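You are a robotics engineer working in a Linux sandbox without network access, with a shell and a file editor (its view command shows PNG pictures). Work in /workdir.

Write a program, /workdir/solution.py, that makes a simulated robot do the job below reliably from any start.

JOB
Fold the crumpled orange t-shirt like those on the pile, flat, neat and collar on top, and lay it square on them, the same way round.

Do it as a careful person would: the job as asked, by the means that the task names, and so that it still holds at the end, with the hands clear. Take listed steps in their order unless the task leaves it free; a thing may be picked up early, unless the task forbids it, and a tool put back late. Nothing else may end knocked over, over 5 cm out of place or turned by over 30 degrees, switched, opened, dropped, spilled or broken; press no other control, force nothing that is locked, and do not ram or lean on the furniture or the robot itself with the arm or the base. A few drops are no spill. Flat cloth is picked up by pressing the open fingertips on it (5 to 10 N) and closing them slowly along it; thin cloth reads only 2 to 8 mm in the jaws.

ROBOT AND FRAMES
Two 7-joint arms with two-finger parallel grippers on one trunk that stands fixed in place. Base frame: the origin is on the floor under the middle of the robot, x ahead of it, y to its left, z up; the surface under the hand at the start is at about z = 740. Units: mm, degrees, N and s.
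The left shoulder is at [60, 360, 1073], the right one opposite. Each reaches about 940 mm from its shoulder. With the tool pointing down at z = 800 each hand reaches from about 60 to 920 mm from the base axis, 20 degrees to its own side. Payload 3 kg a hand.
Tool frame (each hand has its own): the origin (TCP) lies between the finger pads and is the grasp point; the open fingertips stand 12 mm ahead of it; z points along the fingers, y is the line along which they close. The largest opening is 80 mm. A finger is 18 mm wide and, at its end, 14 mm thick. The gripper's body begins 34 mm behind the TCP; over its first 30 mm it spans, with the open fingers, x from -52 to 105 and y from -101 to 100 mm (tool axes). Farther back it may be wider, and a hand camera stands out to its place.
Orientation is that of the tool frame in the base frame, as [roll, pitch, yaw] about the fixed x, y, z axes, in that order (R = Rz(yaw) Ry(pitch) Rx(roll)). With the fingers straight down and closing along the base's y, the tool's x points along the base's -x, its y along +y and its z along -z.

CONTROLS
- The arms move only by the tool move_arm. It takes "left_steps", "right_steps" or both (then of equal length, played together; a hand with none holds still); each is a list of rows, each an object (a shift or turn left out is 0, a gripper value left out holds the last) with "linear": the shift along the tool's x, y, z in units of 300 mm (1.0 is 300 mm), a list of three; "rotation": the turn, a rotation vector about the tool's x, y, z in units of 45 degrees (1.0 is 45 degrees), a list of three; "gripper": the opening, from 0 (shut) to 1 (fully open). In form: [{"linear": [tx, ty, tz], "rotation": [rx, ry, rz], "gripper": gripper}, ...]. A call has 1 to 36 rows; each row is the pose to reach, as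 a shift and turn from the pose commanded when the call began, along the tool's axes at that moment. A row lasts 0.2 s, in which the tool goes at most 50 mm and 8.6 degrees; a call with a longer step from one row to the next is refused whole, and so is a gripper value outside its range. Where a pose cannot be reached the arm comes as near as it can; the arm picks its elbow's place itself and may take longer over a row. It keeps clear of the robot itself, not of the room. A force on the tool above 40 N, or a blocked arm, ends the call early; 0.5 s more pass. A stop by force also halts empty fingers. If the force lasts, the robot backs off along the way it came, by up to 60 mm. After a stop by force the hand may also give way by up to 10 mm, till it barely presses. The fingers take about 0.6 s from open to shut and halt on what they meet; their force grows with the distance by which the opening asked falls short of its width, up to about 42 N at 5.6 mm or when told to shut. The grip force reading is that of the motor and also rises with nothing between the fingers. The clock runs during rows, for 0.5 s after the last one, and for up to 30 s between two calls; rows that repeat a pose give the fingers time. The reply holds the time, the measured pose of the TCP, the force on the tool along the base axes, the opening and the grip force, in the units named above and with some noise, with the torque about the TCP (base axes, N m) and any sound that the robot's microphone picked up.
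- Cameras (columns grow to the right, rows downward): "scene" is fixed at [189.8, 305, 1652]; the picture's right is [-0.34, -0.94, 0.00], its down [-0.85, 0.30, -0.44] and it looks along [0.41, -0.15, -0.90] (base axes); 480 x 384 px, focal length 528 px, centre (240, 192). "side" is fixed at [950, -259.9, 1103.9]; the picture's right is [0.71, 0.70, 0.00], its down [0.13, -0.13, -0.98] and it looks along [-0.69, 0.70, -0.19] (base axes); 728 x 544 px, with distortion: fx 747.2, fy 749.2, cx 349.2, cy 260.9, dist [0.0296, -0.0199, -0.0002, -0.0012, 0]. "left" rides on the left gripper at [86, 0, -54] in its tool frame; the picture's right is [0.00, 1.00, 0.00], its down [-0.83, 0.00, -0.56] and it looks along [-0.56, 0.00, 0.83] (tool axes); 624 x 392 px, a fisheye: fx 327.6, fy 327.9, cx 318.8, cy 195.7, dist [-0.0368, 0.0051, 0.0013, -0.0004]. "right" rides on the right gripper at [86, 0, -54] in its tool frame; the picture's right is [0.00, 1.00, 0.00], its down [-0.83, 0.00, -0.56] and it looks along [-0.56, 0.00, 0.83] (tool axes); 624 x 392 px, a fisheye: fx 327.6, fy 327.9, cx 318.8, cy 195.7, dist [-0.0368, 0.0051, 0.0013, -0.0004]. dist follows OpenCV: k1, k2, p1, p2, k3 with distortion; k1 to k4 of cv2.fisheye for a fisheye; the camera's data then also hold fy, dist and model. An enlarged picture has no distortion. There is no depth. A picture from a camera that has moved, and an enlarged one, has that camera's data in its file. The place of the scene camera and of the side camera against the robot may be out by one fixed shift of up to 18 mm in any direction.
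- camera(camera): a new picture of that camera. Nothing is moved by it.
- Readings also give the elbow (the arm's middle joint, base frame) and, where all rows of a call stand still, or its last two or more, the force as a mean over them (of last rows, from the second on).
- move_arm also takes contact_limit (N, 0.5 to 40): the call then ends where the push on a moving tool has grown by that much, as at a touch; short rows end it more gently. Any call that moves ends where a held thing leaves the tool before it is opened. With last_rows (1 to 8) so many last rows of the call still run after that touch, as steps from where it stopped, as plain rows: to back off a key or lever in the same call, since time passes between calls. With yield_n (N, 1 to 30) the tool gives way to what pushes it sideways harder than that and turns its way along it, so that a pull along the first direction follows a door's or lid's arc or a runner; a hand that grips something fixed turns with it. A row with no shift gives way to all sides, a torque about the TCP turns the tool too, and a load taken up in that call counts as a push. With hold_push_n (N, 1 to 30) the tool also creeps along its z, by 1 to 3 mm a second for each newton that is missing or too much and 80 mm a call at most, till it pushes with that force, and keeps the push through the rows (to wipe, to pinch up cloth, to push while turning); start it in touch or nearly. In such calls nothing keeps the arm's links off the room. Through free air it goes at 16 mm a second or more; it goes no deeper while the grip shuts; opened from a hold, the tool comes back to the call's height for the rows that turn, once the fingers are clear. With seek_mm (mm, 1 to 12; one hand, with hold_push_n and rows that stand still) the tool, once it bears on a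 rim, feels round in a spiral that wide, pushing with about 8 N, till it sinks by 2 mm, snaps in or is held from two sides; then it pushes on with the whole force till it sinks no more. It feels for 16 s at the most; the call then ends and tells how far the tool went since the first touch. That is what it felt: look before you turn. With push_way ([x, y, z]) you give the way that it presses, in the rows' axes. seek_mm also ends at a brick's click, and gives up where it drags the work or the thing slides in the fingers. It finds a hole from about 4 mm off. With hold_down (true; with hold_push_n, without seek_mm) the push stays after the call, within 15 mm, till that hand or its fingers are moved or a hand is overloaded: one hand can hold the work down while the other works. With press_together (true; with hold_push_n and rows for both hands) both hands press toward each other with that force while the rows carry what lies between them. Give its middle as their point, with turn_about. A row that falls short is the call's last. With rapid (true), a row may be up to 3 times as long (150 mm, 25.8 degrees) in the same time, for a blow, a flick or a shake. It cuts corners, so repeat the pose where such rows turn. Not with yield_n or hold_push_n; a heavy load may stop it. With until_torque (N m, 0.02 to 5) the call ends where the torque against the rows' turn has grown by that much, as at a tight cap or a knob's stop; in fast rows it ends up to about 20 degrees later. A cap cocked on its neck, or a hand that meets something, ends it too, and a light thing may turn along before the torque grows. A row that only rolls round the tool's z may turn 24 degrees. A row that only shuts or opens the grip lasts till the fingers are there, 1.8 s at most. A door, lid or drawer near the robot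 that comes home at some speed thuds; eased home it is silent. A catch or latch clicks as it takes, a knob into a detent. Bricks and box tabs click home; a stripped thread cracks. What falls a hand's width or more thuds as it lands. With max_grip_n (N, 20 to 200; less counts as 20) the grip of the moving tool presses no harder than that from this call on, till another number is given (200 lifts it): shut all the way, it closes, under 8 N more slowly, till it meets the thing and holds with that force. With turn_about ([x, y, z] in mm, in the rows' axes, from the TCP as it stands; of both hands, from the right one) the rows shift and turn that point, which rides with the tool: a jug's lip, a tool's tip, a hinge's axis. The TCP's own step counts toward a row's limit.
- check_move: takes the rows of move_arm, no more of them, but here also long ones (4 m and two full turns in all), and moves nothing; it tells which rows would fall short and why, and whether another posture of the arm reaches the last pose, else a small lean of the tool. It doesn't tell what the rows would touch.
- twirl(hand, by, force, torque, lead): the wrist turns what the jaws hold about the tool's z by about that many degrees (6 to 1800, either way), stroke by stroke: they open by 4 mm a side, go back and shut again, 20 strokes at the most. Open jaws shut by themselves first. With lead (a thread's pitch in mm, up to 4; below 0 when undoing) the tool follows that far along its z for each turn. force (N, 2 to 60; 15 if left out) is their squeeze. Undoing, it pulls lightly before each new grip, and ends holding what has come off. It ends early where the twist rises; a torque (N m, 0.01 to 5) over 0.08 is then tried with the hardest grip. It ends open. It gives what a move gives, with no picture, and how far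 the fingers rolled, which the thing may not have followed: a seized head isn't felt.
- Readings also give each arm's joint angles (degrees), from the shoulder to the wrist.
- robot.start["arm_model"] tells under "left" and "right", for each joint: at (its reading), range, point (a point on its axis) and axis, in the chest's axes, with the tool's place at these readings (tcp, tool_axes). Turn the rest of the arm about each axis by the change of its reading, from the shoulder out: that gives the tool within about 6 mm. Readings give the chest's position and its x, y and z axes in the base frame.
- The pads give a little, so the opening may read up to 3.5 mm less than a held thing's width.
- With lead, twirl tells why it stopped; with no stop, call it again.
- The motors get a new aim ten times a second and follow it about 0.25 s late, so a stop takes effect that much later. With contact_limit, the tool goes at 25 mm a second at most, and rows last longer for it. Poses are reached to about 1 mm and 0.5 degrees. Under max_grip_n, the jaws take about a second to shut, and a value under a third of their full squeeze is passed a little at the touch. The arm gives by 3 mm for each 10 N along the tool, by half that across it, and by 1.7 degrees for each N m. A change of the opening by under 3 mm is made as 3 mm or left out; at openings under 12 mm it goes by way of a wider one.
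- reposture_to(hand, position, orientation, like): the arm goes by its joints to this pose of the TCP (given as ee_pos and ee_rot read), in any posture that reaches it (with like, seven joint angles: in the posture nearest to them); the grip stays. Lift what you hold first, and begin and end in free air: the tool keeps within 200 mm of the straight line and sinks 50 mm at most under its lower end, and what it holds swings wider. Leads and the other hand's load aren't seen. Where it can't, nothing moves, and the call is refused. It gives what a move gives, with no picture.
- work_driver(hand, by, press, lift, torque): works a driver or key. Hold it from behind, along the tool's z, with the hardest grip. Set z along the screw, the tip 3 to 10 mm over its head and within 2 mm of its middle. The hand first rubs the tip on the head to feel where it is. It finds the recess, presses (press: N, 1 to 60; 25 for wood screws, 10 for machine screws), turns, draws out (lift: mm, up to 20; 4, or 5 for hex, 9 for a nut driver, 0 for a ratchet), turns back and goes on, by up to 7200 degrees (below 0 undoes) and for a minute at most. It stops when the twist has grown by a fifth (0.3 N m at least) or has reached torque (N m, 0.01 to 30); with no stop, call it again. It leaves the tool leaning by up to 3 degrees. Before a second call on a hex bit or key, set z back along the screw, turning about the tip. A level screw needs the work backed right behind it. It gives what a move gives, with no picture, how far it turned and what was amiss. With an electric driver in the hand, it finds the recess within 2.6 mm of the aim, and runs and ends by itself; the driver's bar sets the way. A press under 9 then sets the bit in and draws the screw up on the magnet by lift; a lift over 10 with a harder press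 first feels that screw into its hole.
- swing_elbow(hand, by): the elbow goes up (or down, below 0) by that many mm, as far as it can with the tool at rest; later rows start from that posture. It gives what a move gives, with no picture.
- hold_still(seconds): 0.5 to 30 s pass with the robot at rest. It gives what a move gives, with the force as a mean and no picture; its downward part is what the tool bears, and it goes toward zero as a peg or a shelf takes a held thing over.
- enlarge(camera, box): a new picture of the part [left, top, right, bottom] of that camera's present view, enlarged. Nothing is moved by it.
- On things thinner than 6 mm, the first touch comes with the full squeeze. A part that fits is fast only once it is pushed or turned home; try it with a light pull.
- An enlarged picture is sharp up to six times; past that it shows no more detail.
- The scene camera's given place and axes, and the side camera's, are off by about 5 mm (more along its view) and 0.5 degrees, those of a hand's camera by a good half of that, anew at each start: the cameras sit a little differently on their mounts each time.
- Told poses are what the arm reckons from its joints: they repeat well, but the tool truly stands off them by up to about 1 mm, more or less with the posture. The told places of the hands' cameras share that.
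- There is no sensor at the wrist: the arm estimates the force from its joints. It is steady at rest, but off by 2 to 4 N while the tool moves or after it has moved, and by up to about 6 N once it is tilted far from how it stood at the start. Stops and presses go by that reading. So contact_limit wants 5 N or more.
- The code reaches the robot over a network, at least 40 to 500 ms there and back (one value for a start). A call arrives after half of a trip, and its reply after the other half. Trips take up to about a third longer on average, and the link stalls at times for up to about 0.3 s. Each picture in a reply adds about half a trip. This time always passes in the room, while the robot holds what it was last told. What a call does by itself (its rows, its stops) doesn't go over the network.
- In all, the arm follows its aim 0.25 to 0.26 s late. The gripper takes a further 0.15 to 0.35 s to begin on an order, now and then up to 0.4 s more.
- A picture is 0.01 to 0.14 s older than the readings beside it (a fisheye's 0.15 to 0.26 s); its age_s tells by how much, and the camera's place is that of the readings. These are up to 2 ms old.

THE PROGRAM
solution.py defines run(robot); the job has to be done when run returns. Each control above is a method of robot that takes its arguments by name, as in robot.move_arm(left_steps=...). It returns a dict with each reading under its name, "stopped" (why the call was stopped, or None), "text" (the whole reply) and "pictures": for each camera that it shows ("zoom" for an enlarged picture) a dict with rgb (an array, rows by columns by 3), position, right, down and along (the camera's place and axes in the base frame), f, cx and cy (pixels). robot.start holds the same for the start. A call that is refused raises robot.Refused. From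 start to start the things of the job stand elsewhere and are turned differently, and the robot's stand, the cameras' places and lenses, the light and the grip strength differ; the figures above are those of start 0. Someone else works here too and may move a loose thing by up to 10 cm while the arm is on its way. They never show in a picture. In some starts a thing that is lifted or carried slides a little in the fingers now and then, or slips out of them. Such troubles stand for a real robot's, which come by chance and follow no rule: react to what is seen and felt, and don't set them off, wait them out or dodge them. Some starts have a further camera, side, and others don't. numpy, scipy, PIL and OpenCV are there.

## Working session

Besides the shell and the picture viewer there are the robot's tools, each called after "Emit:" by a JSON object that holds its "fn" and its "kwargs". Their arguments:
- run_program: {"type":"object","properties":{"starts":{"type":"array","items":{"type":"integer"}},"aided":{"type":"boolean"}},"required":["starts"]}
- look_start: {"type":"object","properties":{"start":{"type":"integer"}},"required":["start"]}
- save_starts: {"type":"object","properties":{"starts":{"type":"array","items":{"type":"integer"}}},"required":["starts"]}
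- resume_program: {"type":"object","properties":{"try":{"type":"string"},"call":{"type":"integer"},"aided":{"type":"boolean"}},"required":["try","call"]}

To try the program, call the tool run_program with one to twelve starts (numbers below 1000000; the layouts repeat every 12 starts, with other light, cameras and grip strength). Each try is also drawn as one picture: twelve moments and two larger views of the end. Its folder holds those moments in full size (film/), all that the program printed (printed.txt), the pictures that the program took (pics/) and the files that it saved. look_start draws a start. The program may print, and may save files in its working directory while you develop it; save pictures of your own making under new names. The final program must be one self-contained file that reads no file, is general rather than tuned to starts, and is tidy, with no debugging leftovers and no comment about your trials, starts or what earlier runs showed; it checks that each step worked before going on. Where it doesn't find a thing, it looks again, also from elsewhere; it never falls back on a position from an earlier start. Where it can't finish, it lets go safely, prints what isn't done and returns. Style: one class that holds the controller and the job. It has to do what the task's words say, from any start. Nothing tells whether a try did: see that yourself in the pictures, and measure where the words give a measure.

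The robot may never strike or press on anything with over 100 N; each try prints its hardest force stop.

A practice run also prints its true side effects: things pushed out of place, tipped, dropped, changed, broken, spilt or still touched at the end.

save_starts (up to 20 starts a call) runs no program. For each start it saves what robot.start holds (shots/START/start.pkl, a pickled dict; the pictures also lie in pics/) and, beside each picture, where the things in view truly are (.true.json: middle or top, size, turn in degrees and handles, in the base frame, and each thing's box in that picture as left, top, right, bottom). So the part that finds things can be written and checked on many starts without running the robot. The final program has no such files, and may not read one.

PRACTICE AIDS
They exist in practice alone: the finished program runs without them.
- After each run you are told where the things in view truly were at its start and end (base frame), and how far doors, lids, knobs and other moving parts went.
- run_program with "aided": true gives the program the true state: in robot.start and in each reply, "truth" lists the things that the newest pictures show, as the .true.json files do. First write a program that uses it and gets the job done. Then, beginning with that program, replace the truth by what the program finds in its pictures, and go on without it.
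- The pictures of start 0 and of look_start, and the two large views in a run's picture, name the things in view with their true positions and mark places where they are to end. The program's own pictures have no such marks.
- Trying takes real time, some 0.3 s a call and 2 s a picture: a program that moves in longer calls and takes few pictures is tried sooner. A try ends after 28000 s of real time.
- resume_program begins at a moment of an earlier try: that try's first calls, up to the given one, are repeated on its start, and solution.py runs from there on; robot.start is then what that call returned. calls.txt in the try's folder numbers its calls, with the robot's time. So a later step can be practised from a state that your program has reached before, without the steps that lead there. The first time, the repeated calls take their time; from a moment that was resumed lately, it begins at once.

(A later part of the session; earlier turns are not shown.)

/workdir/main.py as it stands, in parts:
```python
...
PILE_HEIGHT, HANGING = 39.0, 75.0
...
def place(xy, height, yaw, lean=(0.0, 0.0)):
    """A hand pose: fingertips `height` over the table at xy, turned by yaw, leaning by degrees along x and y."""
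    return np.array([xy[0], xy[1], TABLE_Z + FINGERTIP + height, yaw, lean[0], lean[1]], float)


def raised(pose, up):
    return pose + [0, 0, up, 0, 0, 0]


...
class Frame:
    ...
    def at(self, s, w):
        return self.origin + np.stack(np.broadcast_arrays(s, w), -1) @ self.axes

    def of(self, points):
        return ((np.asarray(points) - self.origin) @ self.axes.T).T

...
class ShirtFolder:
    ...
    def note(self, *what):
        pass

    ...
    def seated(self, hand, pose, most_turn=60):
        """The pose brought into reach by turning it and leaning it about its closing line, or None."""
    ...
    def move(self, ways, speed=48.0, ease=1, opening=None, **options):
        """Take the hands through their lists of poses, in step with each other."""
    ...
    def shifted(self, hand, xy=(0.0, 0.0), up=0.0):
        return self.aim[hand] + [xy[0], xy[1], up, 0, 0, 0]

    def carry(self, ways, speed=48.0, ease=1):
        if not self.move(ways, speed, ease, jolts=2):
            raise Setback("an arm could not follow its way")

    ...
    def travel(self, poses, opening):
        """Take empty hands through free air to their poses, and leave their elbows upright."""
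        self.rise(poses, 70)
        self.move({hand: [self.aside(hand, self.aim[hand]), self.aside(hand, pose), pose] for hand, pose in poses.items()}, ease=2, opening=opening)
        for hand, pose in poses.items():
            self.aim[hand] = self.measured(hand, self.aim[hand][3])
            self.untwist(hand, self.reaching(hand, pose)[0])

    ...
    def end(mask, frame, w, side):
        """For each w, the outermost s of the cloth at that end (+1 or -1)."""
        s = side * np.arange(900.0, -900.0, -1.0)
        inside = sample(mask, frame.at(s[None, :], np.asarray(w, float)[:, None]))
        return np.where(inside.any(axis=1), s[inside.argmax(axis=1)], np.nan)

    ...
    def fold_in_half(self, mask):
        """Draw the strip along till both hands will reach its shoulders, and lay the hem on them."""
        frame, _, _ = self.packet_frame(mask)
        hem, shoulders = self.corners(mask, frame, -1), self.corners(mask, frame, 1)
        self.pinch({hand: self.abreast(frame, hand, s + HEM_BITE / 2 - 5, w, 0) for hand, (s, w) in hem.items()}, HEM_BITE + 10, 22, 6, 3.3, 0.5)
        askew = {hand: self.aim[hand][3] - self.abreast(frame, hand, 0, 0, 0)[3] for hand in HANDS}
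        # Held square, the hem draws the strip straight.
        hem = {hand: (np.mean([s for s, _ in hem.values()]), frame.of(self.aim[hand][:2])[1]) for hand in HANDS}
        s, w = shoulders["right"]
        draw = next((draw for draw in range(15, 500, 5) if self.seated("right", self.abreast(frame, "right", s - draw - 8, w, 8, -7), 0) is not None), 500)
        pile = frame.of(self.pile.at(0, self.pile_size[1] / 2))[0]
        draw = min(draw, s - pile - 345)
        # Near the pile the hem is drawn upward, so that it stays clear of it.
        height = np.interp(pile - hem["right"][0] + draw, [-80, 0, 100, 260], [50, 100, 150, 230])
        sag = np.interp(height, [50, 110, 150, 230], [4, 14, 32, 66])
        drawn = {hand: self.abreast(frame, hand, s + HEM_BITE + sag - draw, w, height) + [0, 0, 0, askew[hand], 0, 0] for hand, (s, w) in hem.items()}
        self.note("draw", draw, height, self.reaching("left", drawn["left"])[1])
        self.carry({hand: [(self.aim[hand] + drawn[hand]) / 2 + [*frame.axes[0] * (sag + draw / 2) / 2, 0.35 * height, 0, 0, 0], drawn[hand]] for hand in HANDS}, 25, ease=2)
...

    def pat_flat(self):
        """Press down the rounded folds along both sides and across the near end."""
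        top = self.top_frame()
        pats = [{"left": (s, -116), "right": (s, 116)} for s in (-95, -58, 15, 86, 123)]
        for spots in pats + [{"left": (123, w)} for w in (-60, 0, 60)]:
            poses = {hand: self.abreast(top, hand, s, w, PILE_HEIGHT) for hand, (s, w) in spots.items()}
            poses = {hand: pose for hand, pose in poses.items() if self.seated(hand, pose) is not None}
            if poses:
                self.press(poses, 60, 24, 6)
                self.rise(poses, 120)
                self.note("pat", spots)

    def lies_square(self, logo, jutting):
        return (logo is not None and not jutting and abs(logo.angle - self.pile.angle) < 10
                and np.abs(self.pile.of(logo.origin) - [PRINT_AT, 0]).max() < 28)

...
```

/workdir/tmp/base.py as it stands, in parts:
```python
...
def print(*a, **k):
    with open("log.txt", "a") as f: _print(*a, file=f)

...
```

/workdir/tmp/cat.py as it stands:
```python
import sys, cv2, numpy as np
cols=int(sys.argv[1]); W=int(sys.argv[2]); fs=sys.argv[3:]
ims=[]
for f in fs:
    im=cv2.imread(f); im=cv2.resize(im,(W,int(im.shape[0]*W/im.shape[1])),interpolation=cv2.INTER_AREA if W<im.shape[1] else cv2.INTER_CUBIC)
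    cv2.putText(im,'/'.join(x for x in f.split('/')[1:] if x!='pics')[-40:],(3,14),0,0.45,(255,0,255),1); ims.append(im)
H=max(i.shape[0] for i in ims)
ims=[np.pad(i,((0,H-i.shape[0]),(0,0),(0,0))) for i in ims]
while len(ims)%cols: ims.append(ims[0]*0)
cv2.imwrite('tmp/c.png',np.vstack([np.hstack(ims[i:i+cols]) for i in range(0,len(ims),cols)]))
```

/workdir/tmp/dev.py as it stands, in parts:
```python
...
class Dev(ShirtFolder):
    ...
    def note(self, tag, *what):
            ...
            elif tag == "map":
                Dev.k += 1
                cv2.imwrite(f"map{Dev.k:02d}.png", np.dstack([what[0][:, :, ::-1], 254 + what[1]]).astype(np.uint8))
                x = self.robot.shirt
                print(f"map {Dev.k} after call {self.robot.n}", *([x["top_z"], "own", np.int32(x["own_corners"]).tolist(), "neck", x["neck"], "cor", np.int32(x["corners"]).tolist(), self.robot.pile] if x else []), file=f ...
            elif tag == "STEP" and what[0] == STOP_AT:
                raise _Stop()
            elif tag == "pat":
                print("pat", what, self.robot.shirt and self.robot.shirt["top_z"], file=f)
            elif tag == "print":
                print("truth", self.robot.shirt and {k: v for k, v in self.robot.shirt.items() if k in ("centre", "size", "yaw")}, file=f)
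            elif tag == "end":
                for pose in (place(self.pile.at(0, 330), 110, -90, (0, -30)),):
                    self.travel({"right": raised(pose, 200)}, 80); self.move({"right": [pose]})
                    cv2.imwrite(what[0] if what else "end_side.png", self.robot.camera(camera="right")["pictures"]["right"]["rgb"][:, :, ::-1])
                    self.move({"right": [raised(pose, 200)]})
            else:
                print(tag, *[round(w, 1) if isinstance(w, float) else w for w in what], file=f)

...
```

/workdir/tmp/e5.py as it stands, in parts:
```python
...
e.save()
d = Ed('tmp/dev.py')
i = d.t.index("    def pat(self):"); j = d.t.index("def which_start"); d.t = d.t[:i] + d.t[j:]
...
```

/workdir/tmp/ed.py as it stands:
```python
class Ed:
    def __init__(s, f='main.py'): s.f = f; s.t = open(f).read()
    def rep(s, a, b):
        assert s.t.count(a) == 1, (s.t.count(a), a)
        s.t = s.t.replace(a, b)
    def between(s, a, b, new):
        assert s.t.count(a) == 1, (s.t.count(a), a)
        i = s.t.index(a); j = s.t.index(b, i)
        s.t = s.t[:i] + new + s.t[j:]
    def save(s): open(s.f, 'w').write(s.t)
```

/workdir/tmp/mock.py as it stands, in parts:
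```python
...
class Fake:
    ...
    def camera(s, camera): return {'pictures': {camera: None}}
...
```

```bash
cd /workdir && cat > tmp/e6.py <<'E'
import sys; sys.path.insert(0,'tmp')
from ed import Ed
e = Ed('main.py')
def swap(a, b, new):
    i = e.t.index(a); j = e.t.index(b, i); e.t = e.t[:i] + new + e.t[j:]
swap("    def pat_flat(", "    def lies_square(", '''    def pat_flat(self):
        """Press down the rounded folds along both sides and across the near end."""
        side = [(95, 116), (58, 116), (-15, 116), (-90, 116), (-127, 116), (-127, 58)]
        spots = [self.pile.at(s, w) for s, w in side + [(-127, 0)] + [(s, -w) for s, w in side[::-1]]]
        poses = [self.seated("right", place(spot, PILE_HEIGHT, self.pile.angle + 90)) for spot in spots]
        self.travel({"right": place(spots[0], PILE_HEIGHT + 130, self.pile.angle + 90)}, 60)
        for pose in (pose for pose in poses if pose is not None):
            self.carry({"right": [self.shifted("right", up=pose[2] + 72 - self.aim["right"][2]), raised(pose, 72), raised(pose, 25)]}, 32)
            self.move({"right": [raised(pose, 3)]}, 4, contact_limit=10)
            self.note("pat", self.pile.of(pose[:2]), pose[3:])

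''')
e.rep('s - draw - 8, w, 8, -7), 0)', 's - draw - 8, w, 8, -10), 0)')
e.save()
d = Ed('tmp/dev.py')
d.rep('''print("pat", what,''', '''self.robot.camera(camera="left"); print("pat", *what,''')
d.rep('''            elif tag == "print":
                print("truth", self.robot.shirt and {k: v for k, v in self.robot.shirt.items() if k in ("centre", "size", "yaw")}, file=f)
''','''            elif tag == "print":
                print("truth", self.robot.shirt and self.robot.shirt["centre"], file=f)
''')
d.save()
E
python tmp/e6.py && cat main.py tmp/dev.py > solution.py; for s in 0 9; do python tmp/mock.py 020 $s 2>&1 | cut -c1-160 | grep -vE "^(inspect|print|tips|table|dip|touch|lay|strip)" | tail -19; done; python tmp/mock.py 020 8 | grep -E "^(pat|aside|draw)" | head -5
```

```text
draw 426.8 230.0 0.0
STEP lay_on_pile 1 True
aside 0 -29.7
recheck [ 8.5 -1. ] -0.5 280.0
pat [ 95. 116.] [90.5  0.   0. ]
pat [ 58. 116.] [90.5  0.   0. ]
pat [-15. 116.] [90.5  0.   0. ]
pat [-90. 116.] [90.5  0.   0. ]
pat [-127.  116.] [90.5  0.   0. ]
pat [-127.   58.] [90.5  0.   0. ]
pat [-127.   -0.] [90.5  0.   0. ]
pat [-127.  -58.] [90.5  0.   0. ]
pat [-127. -116.] [75.5 -2.3 -8.7]
pat [ -90. -116.] [90.5  0.   0. ]
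pat [ -15. -116.] [90.5  0.   0. ]
pat [  58. -116.] [90.5  0.   0. ]
pat [  95. -116.] [90.5  0.   0. ]
end
work [481.2 129.2] time 292.99999999999994
draw 160 126.3 0.0
STEP lay_on_pile 1 True
aside 60 238.6
recheck [-2.4 -3.2] -1.2 282.0
pat [ 95. 116.] [91.2  0.   0. ]
pat [ 58. 116.] [91.2  0.   0. ]
pat [-15. 116.] [91.2  0.   0. ]
pat [-90. 116.] [91.2  0.  -2. ]
pat [-127.  116.] [55.2 -6.8 -9.9]
pat [-127.   58.] [ 34.2 -13.2  -9. ]
pat [-127.   -0.] [ 31.2 -16.3  -9.8]
pat [-127.  -58.] [151.2 -14.9   8.2]
pat [-127. -116.] [127.2  -7.9  10.4]
pat [ -90. -116.] [91.2 -0.1  4. ]
pat [ -15. -116.] [91.2  0.   0. ]
pat [  58. -116.] [91.2  0.   0. ]
pat [  95. -116.] [91.2  0.   0. ]
end
work [ 530.  -173.4] time 328.5999999999999
draw 365 209.0 0.0
aside 105 76.7
pat [ 95. 116.] [90.9  0.   0. ]
pat [ 58. 116.] [90.9  0.   0. ]
pat [-15. 116.] [90.9  0.   0. ]
```

```bash
cd /workdir && cat > tmp/e7.py <<'E'
import sys; sys.path.insert(0,'tmp')
from ed import Ed
e = Ed('main.py')
def swap(a, b, new):
    i = e.t.index(a); j = e.t.index(b, i); e.t = e.t[:i] + new + e.t[j:]
swap("        side = [(95, 116)", "        for pose in (pose for", '''        half = [(s, 116, 90) for s in (95, 58, -15, -52, -100)] + [(-160, w, 0) for w in (80, 43)]
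        poses = [place(self.pile.at(s, side * w), PILE_HEIGHT, self.pile.angle + turn) for side in (1, -1) for s, w, turn in half[::side]]
        self.travel({"right": raised(poses[0], 130)}, 60)
        poses = [self.seated("right", pose, 0) for pose in poses]
''')
e.save()
E
python tmp/e7.py && cat main.py tmp/dev.py > solution.py; for s in 0 9; do python tmp/mock.py 020 $s 2>&1 | cut -c1-160 | grep -E "^(pat|  |end|work|Trace|.*Error)" | tr '\n' ';'; echo; done
```

```text
pat [ 95. 116.] [90.5  0.   0. ];pat [ 58. 116.] [90.5  0.   0. ];pat [-15. 116.] [90.5  0.   0. ];pat [-52. 116.] [90.5  0.   0. ];pat [-100.  116.] [90.5  0.   0. ];pat [-160.   80.] [0.5 0.  0. ];pat [-160.   43.] [0.5 0.  0. ];pat [-160.  -43.] [ 0.5 -4.  -0. ];pat [-160.  -80.] [  0.5 -11.   -0.1];pat [-100. -116.] [90.5  0.   0. ];pat [ -52. -116.] [90.5  0.   0. ];pat [ -15. -116.] [90.5  0.   0. ];pat [  58. -116.] [90.5  0.   0. ];pat [  95. -116.] [90.5  0.   0. ];end;work [481.2 129.2] time 300.79999999999995;
pat [ 95. 116.] [91.2  0.   0. ];pat [ 58. 116.] [91.2  0.   0. ];pat [-15. 116.] [91.2  0.   0. ];pat [-52. 116.] [91.2  0.   0. ];pat [-100.  116.] [91.2  0.2 -9. ];pat [-160.   80.] [  1.2 -23.   -0.5];pat [-160.   43.] [  1.2 -25.   -0.5];pat [-160.  -43.] [  1.2 -25.   -0.5];pat [-160.  -80.] [  1.2 -24.   -0.5];pat [-100. -116.] [91.2 -0.2 10. ];pat [ -52. -116.] [91.2  0.   0. ];pat [ -15. -116.] [91.2  0.   0. ];pat [  58. -116.] [91.2  0.   0. ];pat [  95. -116.] [91.2  0.   0. ];end;work [ 530.  -173.4] time 332.1999999999998;
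```

```bash
cd /workdir && cp main.py tmp/main_v10.py && cmp <(cat main.py tmp/dev.py) solution.py
```

```text
(no output)
```

Emit:
{"fn": "run_program", "kwargs": {"starts": [3,5,10,11,12,13,14,16,18,19,20,21], "aided": true}}

```text
start 3: the program ran to its end; ended at 175 s after 84 calls; force stops 0; side effects: none; picture: runs/037_start3/film.png
truly, at the start (base frame, mm): orange t-shirt middle [669.0, 113.0, 768.0], its own corners (two of the hem, then the upper outer ends) [[592.0, -105.0, 745.0], [490.0, 326.0, 742.0], [778.0, 147.0, 745.0], [755.0, 75.0, 741.0]], the middle of its top edge [730.0, 139.0, 779.0], 27% lying open; folded orange t-shirt middle [630.0, -344.0, 769.0], turned -89.0 degrees; folded orange t-shirt middle [636.0, -352.0, 749.0], turned -91.0 degrees
truly, at the end (base frame, mm): orange t-shirt middle [597.0, 233.0, 745.0], its own corners (two of the hem, then the upper outer ends) [[769.0, -136.0, 748.0], [499.0, -106.0, 754.0], [623.0, 420.0, 747.0], [898.0, 372.0, 741.0]], the middle of its top edge [571.0, 539.0, 742.0], 75% lying open
Trying again: the shirt slipped from the left hand

start 5: the program ran to its end; ended at 443 s after 210 calls; force stops 0; side effects: none; picture: runs/037_start5/film.png
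truly, at the start (base frame, mm): orange t-shirt middle [676.0, -54.0, 768.0], its own corners (two of the hem, then the upper outer ends) [[558.0, -252.0, 745.0], [540.0, 191.0, 742.0], [790.0, -42.0, 745.0], [753.0, -109.0, 741.0]], the middle of its top edge [741.0, -41.0, 780.0], 27% lying open; folded orange t-shirt middle [630.0, -494.0, 769.0], turned -89.0 degrees; folded orange t-shirt middle [636.0, -502.0, 749.0], turned -91.0 degrees
truly, at the end (base frame, mm): orange t-shirt middle [596.0, 194.0, 745.0], its own corners (two of the hem, then the upper outer ends) [[775.0, -158.0, 742.0], [498.0, -146.0, 762.0], [620.0, 384.0, 748.0], [827.0, 308.0, 741.0]], the middle of its top edge [571.0, 490.0, 742.0], 72% lying open; folded orange t-shirt middle [630.0, -494.0, 769.0], turned -89.0 degrees
Trying again: the shirt slipped from the left and the right hand
Trying again: the collar does not show
Not done: the shirt is not folded neatly on the pile

start 10: the program ran to its end; ended at 467 s after 223 calls; force stops 1, the hardest at 40 N; side effects: none; picture: runs/037_start10/film.png
truly, at the start (base frame, mm): orange t-shirt middle [478.0, 388.0, 768.0], its own corners (two of the hem, then the upper outer ends) [[401.0, 171.0, 745.0], [300.0, 601.0, 742.0], [587.0, 422.0, 745.0], [563.0, 350.0, 741.0]], the middle of its top edge [539.0, 414.0, 779.0], 26% lying open; folded orange t-shirt middle [480.0, -94.0, 769.0], turned -89.0 degrees; folded orange t-shirt middle [486.0, -102.0, 749.0], turned -91.0 degrees
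truly, at the end (base frame, mm): orange t-shirt middle [409.0, 435.0, 748.0], its own corners (two of the hem, then the upper outer ends) [[542.0, 825.0, 748.0], [423.0, 677.0, 746.0], [326.0, 168.0, 754.0], [712.0, 321.0, 741.0]], the middle of its top edge [367.0, 177.0, 742.0], 59% lying open; folded orange t-shirt middle [480.0, -94.0, 769.0], turned -89.0 degrees
Trying again: the shirt slipped from the right hand
Trying again: the collar does not show
Not done: the shirt is not folded neatly on the pile

start 11: the program ran to its end; ended at 481 s after 214 calls; force stops 0; side effects: none; picture: runs/037_start11/film.png
truly, at the start (base frame, mm): orange t-shirt middle [540.0, -172.0, 768.0], its own corners (two of the hem, then the upper outer ends) [[439.0, -379.0, 745.0], [388.0, 61.0, 742.0], [653.0, -150.0, 745.0], [621.0, -219.0, 741.0]], the middle of its top edge [605.0, -153.0, 779.0], 26% lying open; folded orange t-shirt middle [530.0, -644.0, 769.0], turned -89.0 degrees; folded orange t-shirt middle [536.0, -652.0, 749.0], turned -91.0 degrees
truly, at the end (base frame, mm): orange t-shirt middle [538.0, 173.0, 770.0], its own corners (two of the hem, then the upper outer ends) [[479.0, 178.0, 842.0], [566.0, 261.0, 744.0], [710.0, -30.0, 741.0], [451.0, 221.0, 741.0]], the middle of its top edge [709.0, 82.0, 756.0], 19% lying open; folded orange t-shirt middle [530.0, -644.0, 769.0], turned -89.0 degrees
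Trying again: the shirt slipped from the right hand
Trying again: the shirt lies out of reach
Trying again: the shirt slipped from the right hand
Trying again: the collar does not show
Trying again: the collar does not show
Not done: the shirt is not folded neatly on the pile

start 12: the program ran to its end; ended at 372 s after 216 calls; force stops 0; side effects: none; picture: runs/037_start12/film.png
truly, at the start (base frame, mm): orange t-shirt middle [465.0, 389.0, 768.0], its own corners (two of the hem, then the upper outer ends) [[378.0, 175.0, 745.0], [296.0, 610.0, 742.0], [575.0, 418.0, 745.0], [549.0, 347.0, 741.0]], the middle of its top edge [528.0, 412.0, 779.0], 27% lying open; folded orange t-shirt middle [480.0, -94.0, 769.0], turned -89.0 degrees; folded orange t-shirt middle [486.0, -102.0, 749.0], turned -91.0 degrees
truly, at the end (base frame, mm): orange t-shirt middle [455.0, -96.0, 790.0], its own corners (two of the hem, then the upper outer ends) [[579.0, -41.0, 784.0], [551.0, -139.0, 785.0], [514.0, -50.0, 793.0], [504.0, -142.0, 784.0]], the middle of its top edge [638.0, -101.0, 781.0], 29% lying open; folded orange t-shirt middle [485.0, -95.0, 769.0], turned -89.0 degrees; folded orange t-shirt middle [491.0, -102.0, 749.0], turned -92.0 degrees

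start 13: the program ran to its end; ended at 617 s after 291 calls; force stops 1, the hardest at 40 N; side effects: none; picture: runs/037_start13/film.png
truly, at the start (base frame, mm): orange t-shirt middle [540.0, -131.0, 768.0], its own corners (two of the hem, then the upper outer ends) [[470.0, -351.0, 745.0], [355.0, 77.0, 742.0], [649.0, -94.0, 745.0], [627.0, -167.0, 741.0]], the middle of its top edge [602.0, -103.0, 779.0], 27% lying open; folded orange t-shirt middle [530.0, -544.0, 769.0], turned -89.0 degrees; folded orange t-shirt middle [536.0, -552.0, 749.0], turned -91.0 degrees
truly, at the end (base frame, mm): orange t-shirt middle [531.0, 113.0, 744.0], its own corners (two of the hem, then the upper outer ends) [[286.0, -248.0, 738.0], [737.0, -230.0, 742.0], [845.0, 319.0, 741.0], [526.0, 232.0, 747.0]], the middle of its top edge [478.0, 418.0, 742.0], 80% lying open; folded orange t-shirt middle [533.0, -548.0, 769.0], turned -90.0 degrees
Trying again: the folded shirt has fallen open
Trying again: the shirt is no longer where it was seen
Trying again: the shirt is no longer where it was seen
Trying again: the shirt is no longer where it was seen
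Trying again: the collar does not show
Not done: the shirt is not folded neatly on the pile

start 14: the program ran to its end; ended at 406 s after 239 calls; force stops 0; side effects: none; picture: runs/037_start14/film.png
truly, at the start (base frame, mm): orange t-shirt middle [577.0, 43.0, 768.0], its own corners (two of the hem, then the upper outer ends) [[457.0, -154.0, 745.0], [447.0, 289.0, 742.0], [691.0, 54.0, 745.0], [653.0, -12.0, 741.0]], the middle of its top edge [643.0, 55.0, 779.0], 27% lying open; folded orange t-shirt middle [530.0, -444.0, 769.0], turned -89.0 degrees; folded orange t-shirt middle [536.0, -452.0, 749.0], turned -91.0 degrees
truly, at the end (base frame, mm): orange t-shirt middle [495.0, -449.0, 791.0], its own corners (two of the hem, then the upper outer ends) [[607.0, -377.0, 788.0], [585.0, -474.0, 786.0], [531.0, -422.0, 792.0], [470.0, -458.0, 788.0]], the middle of its top edge [674.0, -446.0, 781.0], 29% lying open; folded orange t-shirt middle [536.0, -441.0, 769.0], turned -89.0 degrees; folded orange t-shirt middle [541.0, -433.0, 749.0], turned -90.0 degrees

start 16: the program ran to its end; ended at 428 s after 236 calls; force stops 0; side effects: none; picture: runs/037_start16/film.png
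truly, at the start (base frame, mm): orange t-shirt middle [631.0, 66.0, 768.0], its own corners (two of the hem, then the upper outer ends) [[534.0, -143.0, 745.0], [473.0, 295.0, 742.0], [742.0, 90.0, 745.0], [713.0, 20.0, 741.0]], the middle of its top edge [694.0, 87.0, 779.0], 27% lying open; folded orange t-shirt middle [630.0, -394.0, 769.0], turned -89.0 degrees; folded orange t-shirt middle [636.0, -402.0, 749.0], turned -91.0 degrees
truly, at the end (base frame, mm): orange t-shirt middle [592.0, -394.0, 791.0], its own corners (two of the hem, then the upper outer ends) [[711.0, -347.0, 791.0], [691.0, -462.0, 785.0], [640.0, -358.0, 811.0], [579.0, -371.0, 787.0]], the middle of its top edge [771.0, -398.0, 781.0], 28% lying open; folded orange t-shirt middle [631.0, -388.0, 769.0], turned -92.0 degrees; folded orange t-shirt middle [638.0, -383.0, 749.0], turned -92.0 degrees

start 18: the program ran to its end; ended at 577 s after 238 calls; force stops 1, the hardest at 40 N; side effects: none; picture: runs/037_start18/film.png
truly, at the start (base frame, mm): orange t-shirt middle [645.0, -80.0, 768.0], its own corners (two of the hem, then the upper outer ends) [[530.0, -280.0, 745.0], [509.0, 162.0, 742.0], [759.0, -66.0, 745.0], [723.0, -133.0, 741.0]], the middle of its top edge [711.0, -66.0, 779.0], 26% lying open; folded orange t-shirt middle [630.0, -494.0, 769.0], turned -89.0 degrees; folded orange t-shirt middle [636.0, -502.0, 749.0], turned -91.0 degrees
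truly, at the end (base frame, mm): orange t-shirt middle [605.0, 189.0, 745.0], its own corners (two of the hem, then the upper outer ends) [[760.0, -172.0, 742.0], [495.0, -164.0, 748.0], [629.0, 372.0, 754.0], [901.0, 338.0, 742.0]], the middle of its top edge [575.0, 493.0, 743.0], 74% lying open; folded orange t-shirt middle [630.0, -494.0, 769.0], turned -89.0 degrees
Trying again: the shirt lies out of reach
Trying again: the shirt lies out of reach
Trying again: the shirt lies out of reach
Not done: the shirt is not folded neatly on the pile

start 19: the program ran to its end; ended at 402 s after 241 calls; force stops 0; side effects: none; picture: runs/037_start19/film.png
truly, at the start (base frame, mm): orange t-shirt middle [528.0, 51.0, 768.0], its own corners (two of the hem, then the upper outer ends) [[512.0, -179.0, 745.0], [301.0, 210.0, 742.0], [625.0, 113.0, 745.0], [621.0, 37.0, 741.0]], the middle of its top edge [581.0, 93.0, 779.0], 27% lying open; folded orange t-shirt middle [480.0, -394.0, 769.0], turned -89.0 degrees; folded orange t-shirt middle [486.0, -402.0, 749.0], turned -91.0 degrees
truly, at the end (base frame, mm): orange t-shirt middle [446.0, -387.0, 790.0], its own corners (two of the hem, then the upper outer ends) [[575.0, -322.0, 799.0], [542.0, -440.0, 786.0], [493.0, -348.0, 792.0], [449.0, -410.0, 786.0]], the middle of its top edge [596.0, -389.0, 781.0], 28% lying open; folded orange t-shirt middle [478.0, -388.0, 769.0], turned -91.0 degrees

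start 20: the program ran to its end; ended at 595 s after 281 calls; force stops 0; side effects: none; picture: runs/037_start20/film.png
truly, at the start (base frame, mm): orange t-shirt middle [672.0, 204.0, 768.0], its own corners (two of the hem, then the upper outer ends) [[588.0, -11.0, 745.0], [500.0, 423.0, 742.0], [782.0, 234.0, 745.0], [756.0, 163.0, 741.0]], the middle of its top edge [734.0, 228.0, 779.0], 26% lying open; folded orange t-shirt middle [630.0, -244.0, 769.0], turned -89.0 degrees; folded orange t-shirt middle [636.0, -252.0, 749.0], turned -91.0 degrees
truly, at the end (base frame, mm): orange t-shirt middle [522.0, 303.0, 752.0], its own corners (two of the hem, then the upper outer ends) [[609.0, 406.0, 752.0], [508.0, 422.0, 755.0], [568.0, 358.0, 747.0], [501.0, 282.0, 754.0]], the middle of its top edge [488.0, 434.0, 742.0], 24% lying open; folded orange t-shirt middle [630.0, -248.0, 769.0], turned -91.0 degrees; folded orange t-shirt middle [638.0, -245.0, 749.0], turned -91.0 degrees
Trying again: a shoulder stayed on the table
Trying again: a shoulder stayed on the table
Trying again: a shoulder stayed on the table
Trying again: a shoulder stayed on the table
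Trying again: a shoulder stayed on the table
Not done: the shirt is not folded neatly on the pile

start 21: the program ran to its end; ended at 456 s after 252 calls; force stops 0; side effects: none; picture: runs/037_start21/film.png
truly, at the start (base frame, mm): orange t-shirt middle [533.0, 46.0, 768.0], its own corners (two of the hem, then the upper outer ends) [[505.0, -183.0, 745.0], [314.0, 216.0, 742.0], [633.0, 103.0, 745.0], [626.0, 27.0, 741.0]], the middle of its top edge [588.0, 85.0, 779.0], 27% lying open; folded orange t-shirt middle [480.0, -394.0, 769.0], turned -89.0 degrees; folded orange t-shirt middle [486.0, -402.0, 749.0], turned -91.0 degrees
truly, at the end (base frame, mm): orange t-shirt middle [445.0, -392.0, 791.0], its own corners (two of the hem, then the upper outer ends) [[558.0, -339.0, 802.0], [542.0, -443.0, 791.0], [502.0, -352.0, 804.0], [452.0, -409.0, 784.0]], the middle of its top edge [634.0, -403.0, 781.0], 28% lying open; folded orange t-shirt middle [475.0, -393.0, 769.0], turned -91.0 degrees; folded orange t-shirt middle [482.0, -394.0, 749.0], turned -92.0 degrees
```

```bash
cd /workdir; cat > tmp/story.sh <<'E'
#!/bin/bash
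# story.sh RUN starts...
r=$1; shift
for s in "$@"; do echo -n "== $s: "; grep -E "^(STEP|SETBACK|TEST|length|map|refused|hanging|lay flaws|strip flaws)|passed its limit" runs/${r}_start$s/log.txt | sed -E -e 's/^map ([0-9]+).*/m\1/' -e 's/^STEP ([a-z_]+).*/\1/' -e 's/^  (#[0-9]+).*/[40N \1]/' -e 's/SETBACK (the shirt |the )?/!/' -e 's/(strip flaws \[[^]]*\]).*/\1/' -e 's/ flaws //' -e "s/hanging \{'left': ([0-9]+)[^:]*: ([0-9]+).*/hang \1,\2/" | tr '\n' ' '; echo; done
E
chmod +x tmp/story.sh; bash tmp/story.sh 037 12 13 14 16 18 19 20 21; python tmp/final.py 037 12,14,16,19,21 4 1.2
```

```text
== 12: m1 shake_out m2 m3 fold_near_side m4 lay[ 0.2  0.2  0.3  0.7  0.3  0.3 -0. ] fold_far_side m5 strip[0.1 0.3 0.6 0.3] fold_in_half m6 m7 lay_on_pile m8 hang 128,146 hang 132,138 m9 m10 m11 refused it found no way there; nothing moved 
== 13: m1 shake_out m2 m3 fold_near_side m4 lay[0.3 0.4 0.5 0.4 0.3 0.6 0.1] fold_far_side m5 strip[0.2 0.4 0.5 0.3] fold_in_half m6 m7 lay_on_pile m8 hang 48,170 !folded shirt has fallen open open_out length 450.0 m9 take_tip [40N #157] m10 take_tip !is no longer where it was seen m11 take_tip !is no longer where it was seen m12 take_tip !is no longer where it was seen m13 take_tip length 732.0 m14 m15 !collar does not show open_out length 732.0 m16 take_tip length 760.0 m17 m18 
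== 14: m1 shake_out m2 m3 fold_near_side m4 lay[ 0.2  0.3  0.5  0.5  0.1  0.2 -0.2] fold_far_side m5 strip[0.1 0.2 0.4 0.1] fold_in_half m6 m7 lay_on_pile m8 hang 142,142 m9 m10 m11 
== 16: m1 shake_out m2 m3 fold_near_side m4 lay[0.2 0.7 0.1 0.4 0.1 0.1 0.5] fold_far_side m5 strip[0.2 0.7 0.5 0.4] fold_in_half m6 m7 lay_on_pile m8 hang 124,151 hang 133,142 hang 136,139 m9 m10 m11 
== 18: m1 shake_out m2 m3 fold_near_side m4 lay[ 0.4  0.2  0.   0.5  0.5  0.1 -0.1] fold_far_side !lies out of reach m5 lay[ 0.3  0.3  0.   0.5  0.4  0.2 -0.1] fold_far_side !lies out of reach m6 lay[ 0.4  0.2  0.   0.6  0.5  0.2 -0.1] fold_far_side !lies out of reach m7 take_tip length 742.0 m8 m9 m10 take_tip [40N #117] length 754.0 m11 m12 m13 take_tip length 778.0 m14 m15 m16 fold_near_side m17 fold_near_side 
== 19: m1 shake_out m2 m3 fold_near_side m4 lay[ 0.2  0.3  0.8  0.1  0.3  0.5 -0.1] fold_far_side m5 strip[ 0.2  0.5  0.6 -0.1] fold_in_half m6 m7 lay_on_pile m8 refused it found no way there; nothing moved hang 125,160 hang 137,147 hang 141,142 m9 m10 m11 
== 20: m1 shake_out m2 m3 fold_near_side m4 lay[0.1 0.8 0.3 0.2 0.2 0.5 0.2] fold_far_side m5 strip[0.4 0.7 0.7 0.3] fold_in_half m6 m7 lay_on_pile m8 !a shoulder stayed on the table m9 lay_on_pile m10 !a shoulder stayed on the table m11 lay_on_pile m12 !a shoulder stayed on the table m13 take_tip m14 lay_on_pile m15 !a shoulder stayed on the table m16 lay_on_pile m17 !a shoulder stayed on the table 
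== 21: m1 shake_out m2 m3 fold_near_side m4 lay[ 0.4  0.3  0.3  0.6  0.4  0.8 -0. ] fold_far_side m5 strip[0.2 0.4 0.5 0.1] fold_in_half m6 m7 lay_on_pile m8 hang 129,152 hang 137,144 m9 m10 m11 
```

View /workdir/tmp/c.png

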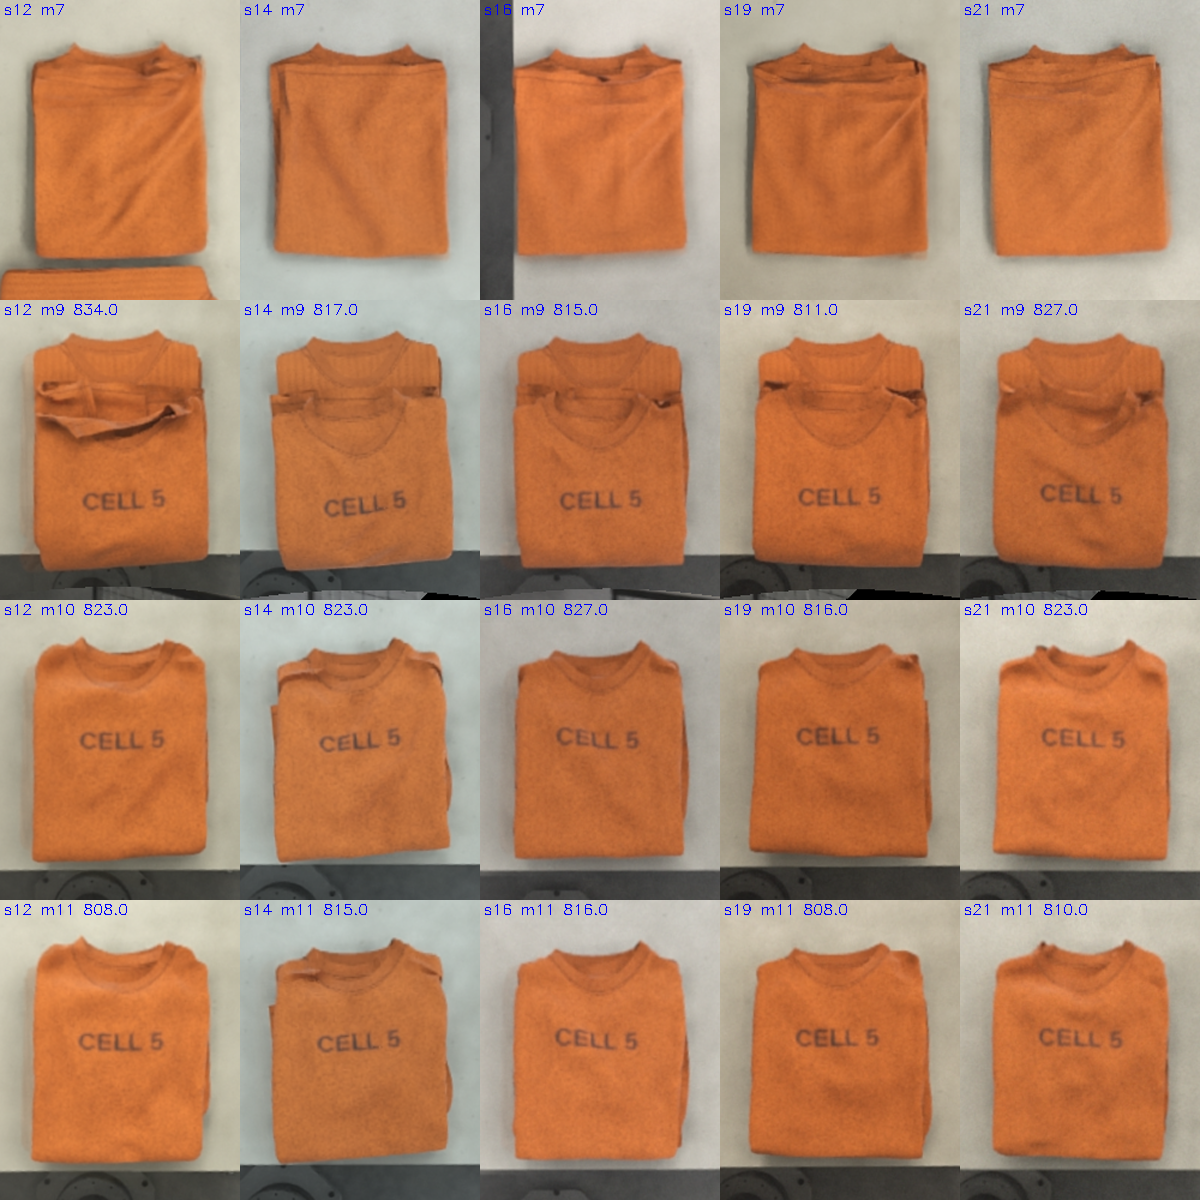

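```bash
cd /workdir && python tmp/endtab.py 037 12,14,16,19,21 | grep -E "^==|inspect|grip" | sed -e 's/hem.*cor/cor/' -e "s/\['l.*//" | cut -c1-170 | awk '/^==/{n=0} {n++; if(n!=5) print}'; for s in 13 20; do echo == $s; sed -n '/^STEP lay_on/,/^SETBACK/p' runs/037_start$s/log.txt | sed -n '/^corners/,/^SETBACK/p' | sed '/^SETBACK/q' | cut -c1-170; done
```

```text
== s 12
== 13
corners [ 332. -111.] [324. 104.]
  #112 t=231.2 (1705) l[628,349,848] F[0,1,1] o72.7 j[-20,120,41,-193] r[411,338,848] F[0,1,-1] o72.7 j[20,61,62,81]
share left 9.2 1962
bite left 1.5 -8.0
share right 9.8 1960
bite right -8.5 -6.0
  #115 t=233.5 (1709) l[636,351,788] F[-2,0,2] o72.7 j[-18,117,36,-196] r[417,330,788] F[1,1,-2] o72.7 j[18,62,56,82]
  #116 t=237.3 (1740) l[636,351,758] F[-2,0,4] o72.7 j[-17,115,34,-198] r[417,331,760] F[0,-1,2] o72.7 j[17,59,56,82]
  #117 t=238.9 (1759) l[637,351,758] F[-2,0,5] o72.7 j[-17,115,34,-198] r[416,331,760] F[0,-1,0] o72.7 j[17,59,56,82]
dip left 1.2
dip right 2.9
  #118 t=239.9 (1770) l[637,351,757] F[-2,-1,8] o72.7 j[-17,115,34,-198] r[416,330,759] F[0,0,1] o72.7 j[17,58,57,82]
  #119 t=242.3 (1801) l[636,347,758] F[-2,2,8] o51.1 j[-17,115,34,-197] r[417,326,760] F[0,2,2] o53.8 j[16,60,56,82]
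dip left 2.6
dip right 2.4
  #120 t=243.7 (1816) l[637,346,757] F[-2,2,8] o51.1 j[-16,115,34,-198] r[417,326,760] F[1,1,2] o52.9 j[16,60,57,82]
  #121 t=246.6 (1853) l[637,340,758] F[-1,1,12] o30.7 j[-16,115,34,-197] r[417,321,760] F[0,2,4] o32.6 j[16,61,56,82]
dip left 3.3
dip right 3.5
  #122 t=248.1 (1872) l[637,341,758] F[-1,-1,9] o30.9 j[-14,115,34,-199] r[417,321,760] F[-1,0,5] o32.8 j[16,58,60,82]
  #123 t=250.7 (1916) l[637,336,759] F[-2,3,11] o8.8 j[-14,115,34,-199] r[417,316,763] F[0,1,8] o8.8 j[16,61,58,82]
  #124 t=251.6 (1930) l[637,336,759] F[-2,3,11] o8.8 j[-14,115,34,-199] r[417,316,763] F[0,1,8] o8.8 j[16,61,58,82]
  #125 t=253.2 (1960) l[639,270,856] F[0,0,0] o6.6 j[-21,101,67,-181] r[416,265,857] F[2,1,-2] o8.0 j[23,88,49,79]
share left 0.0 113
share right 0.0 111
swing
  #130 t=255.7 (2006) l[639,269,856] F[-1,0,0] o6.6 j[-21,101,67,-181] r[416,265,857] F[1,1,-2] o8.0 j[15,88,47,75] !! ['right hand SHORT: row 1']
  #131 t=261.5 (2099) l[555,205,1090] F[0,-1,0] o6.4 j[-7,122,64,-70] r[563,-17,1091] F[0,0,-3] o7.6 j[10,103,67,-56]
hanging {'left': 48.0, 'right': 170.0} {'left': 265.0, 'right': 265.0}
SETBACK the folded shirt has fallen open
== 20
corners [ 329. -113.] [324. 115.]
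  #109 t=262.4 (1960) l[673,278,847] F[-1,-2,0] o72.6 j[12,113,37,-168] r[445,262,849] F[1,0,0] o72.9 j[-1,85,46,71]
share left 12.7 1963
bite left 3.5 -6.0
share right 6.7 1961
bite right 0.5 -4.0
  #112 t=265.2 (1965) l[678,281,789] F[0,-1,1] o72.6 j[12,110,32,-168] r[448,263,789] F[2,0,-1] o72.9 j[-2,82,42,72]
  #113 t=269.2 (1999) l[679,281,759] F[1,-1,3] o72.6 j[11,109,29,-169] r[448,263,760] F[-1,0,3] o73.3 j[-2,80,41,73]
  #114 t=270.9 (2021) l[680,280,759] F[1,-1,3] o72.6 j[10,108,30,-168] r[448,262,760] F[2,1,3] o73.3 j[-2,80,41,73]
dip left 3.1
dip right 2.4
  #115 t=271.9 (2034) l[679,280,758] F[1,-1,4] o72.6 j[11,109,29,-169] r[448,263,759] F[2,0,4] o73.3 j[-2,80,41,73]
  #116 t=274.1 (2062) l[680,276,758] F[1,1,7] o50.2 j[11,108,30,-169] r[448,259,760] F[2,2,3] o50.5 j[-3,81,41,73]
dip left 3.1
dip right 2.8
  #117 t=275.8 (2083) l[679,276,758] F[1,-1,5] o52.1 j[12,109,29,-170] r[448,258,759] F[2,0,4] o50.5 j[-3,80,42,73]
  #118 t=277.9 (2107) l[680,272,759] F[2,1,8] o30.4 j[12,108,29,-169] r[449,254,760] F[2,2,5] o33.0 j[-3,82,42,73]
dip left 3.7
dip right 3.2
  #119 t=278.9 (2119) l[680,271,759] F[2,0,10] o33.3 j[14,109,28,-172] r[449,254,760] F[1,1,4] o33.0 j[-3,80,44,73]
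  #120 t=281.7 (2159) l[681,266,758] F[0,2,10] o8.6 j[14,109,28,-171] r[449,248,763] F[2,0,9] o9.6 j[-3,82,43,73]
  #121 t=282.7 (2175) l[681,266,758] F[0,2,10] o8.6 j[14,109,28,-171] r[449,248,763] F[2,0,9] o9.6 j[-3,82,43,73]
  #122 t=284.6 (2205) l[685,198,855] F[0,-2,0] o6.9 j[13,84,72,-161] r[450,187,857] F[3,2,0] o9.2 j[4,103,38,63]
share left 100.0 112
share right 0.0 115
  #127 t=288.9 (2266) l[679,264,764] F[1,-2,2] o6.9 j[14,109,29,-171] r[448,246,768] F[1,0,1] o9.2 j[-3,83,43,73]
  #128 t=294.7 (2337) l[679,264,763] F[1,-1,1] o39.9 j[14,109,29,-171] r[448,247,767] F[2,0,1] o40.3 j[-3,83,43,73]
  #129 t=297.0 (2362) l[675,345,844] F[1,-1,0] o39.9 j[16,113,37,-179] r[444,328,846] F[2,0,-1] o40.3 j[-2,55,64,69]
SETBACK a shoulder stayed on the tableTraceback (most recent call last):
  File "/workdir/tmp/endtab.py", line 21, in <module>
    last=(np.int32(pile.of(own[:,:2]).T).tolist(),np.int32(pile.of(cor[:,:2]).T).tolist(),np.int32(pile.of(neck[:2])).tolist(),l.split()[5])
                   ^^^^^^^
AttributeError: 'NoneType' object has no attribute 'of'
```

```bash
cd /workdir && python tmp/cat.py 2 900 runs/037_start13/hands08_{1,2}.png runs/037_start20/hands{08,10,12}_1.png runs/037_start19/hands08_2.png
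```

```text
(no output)
```

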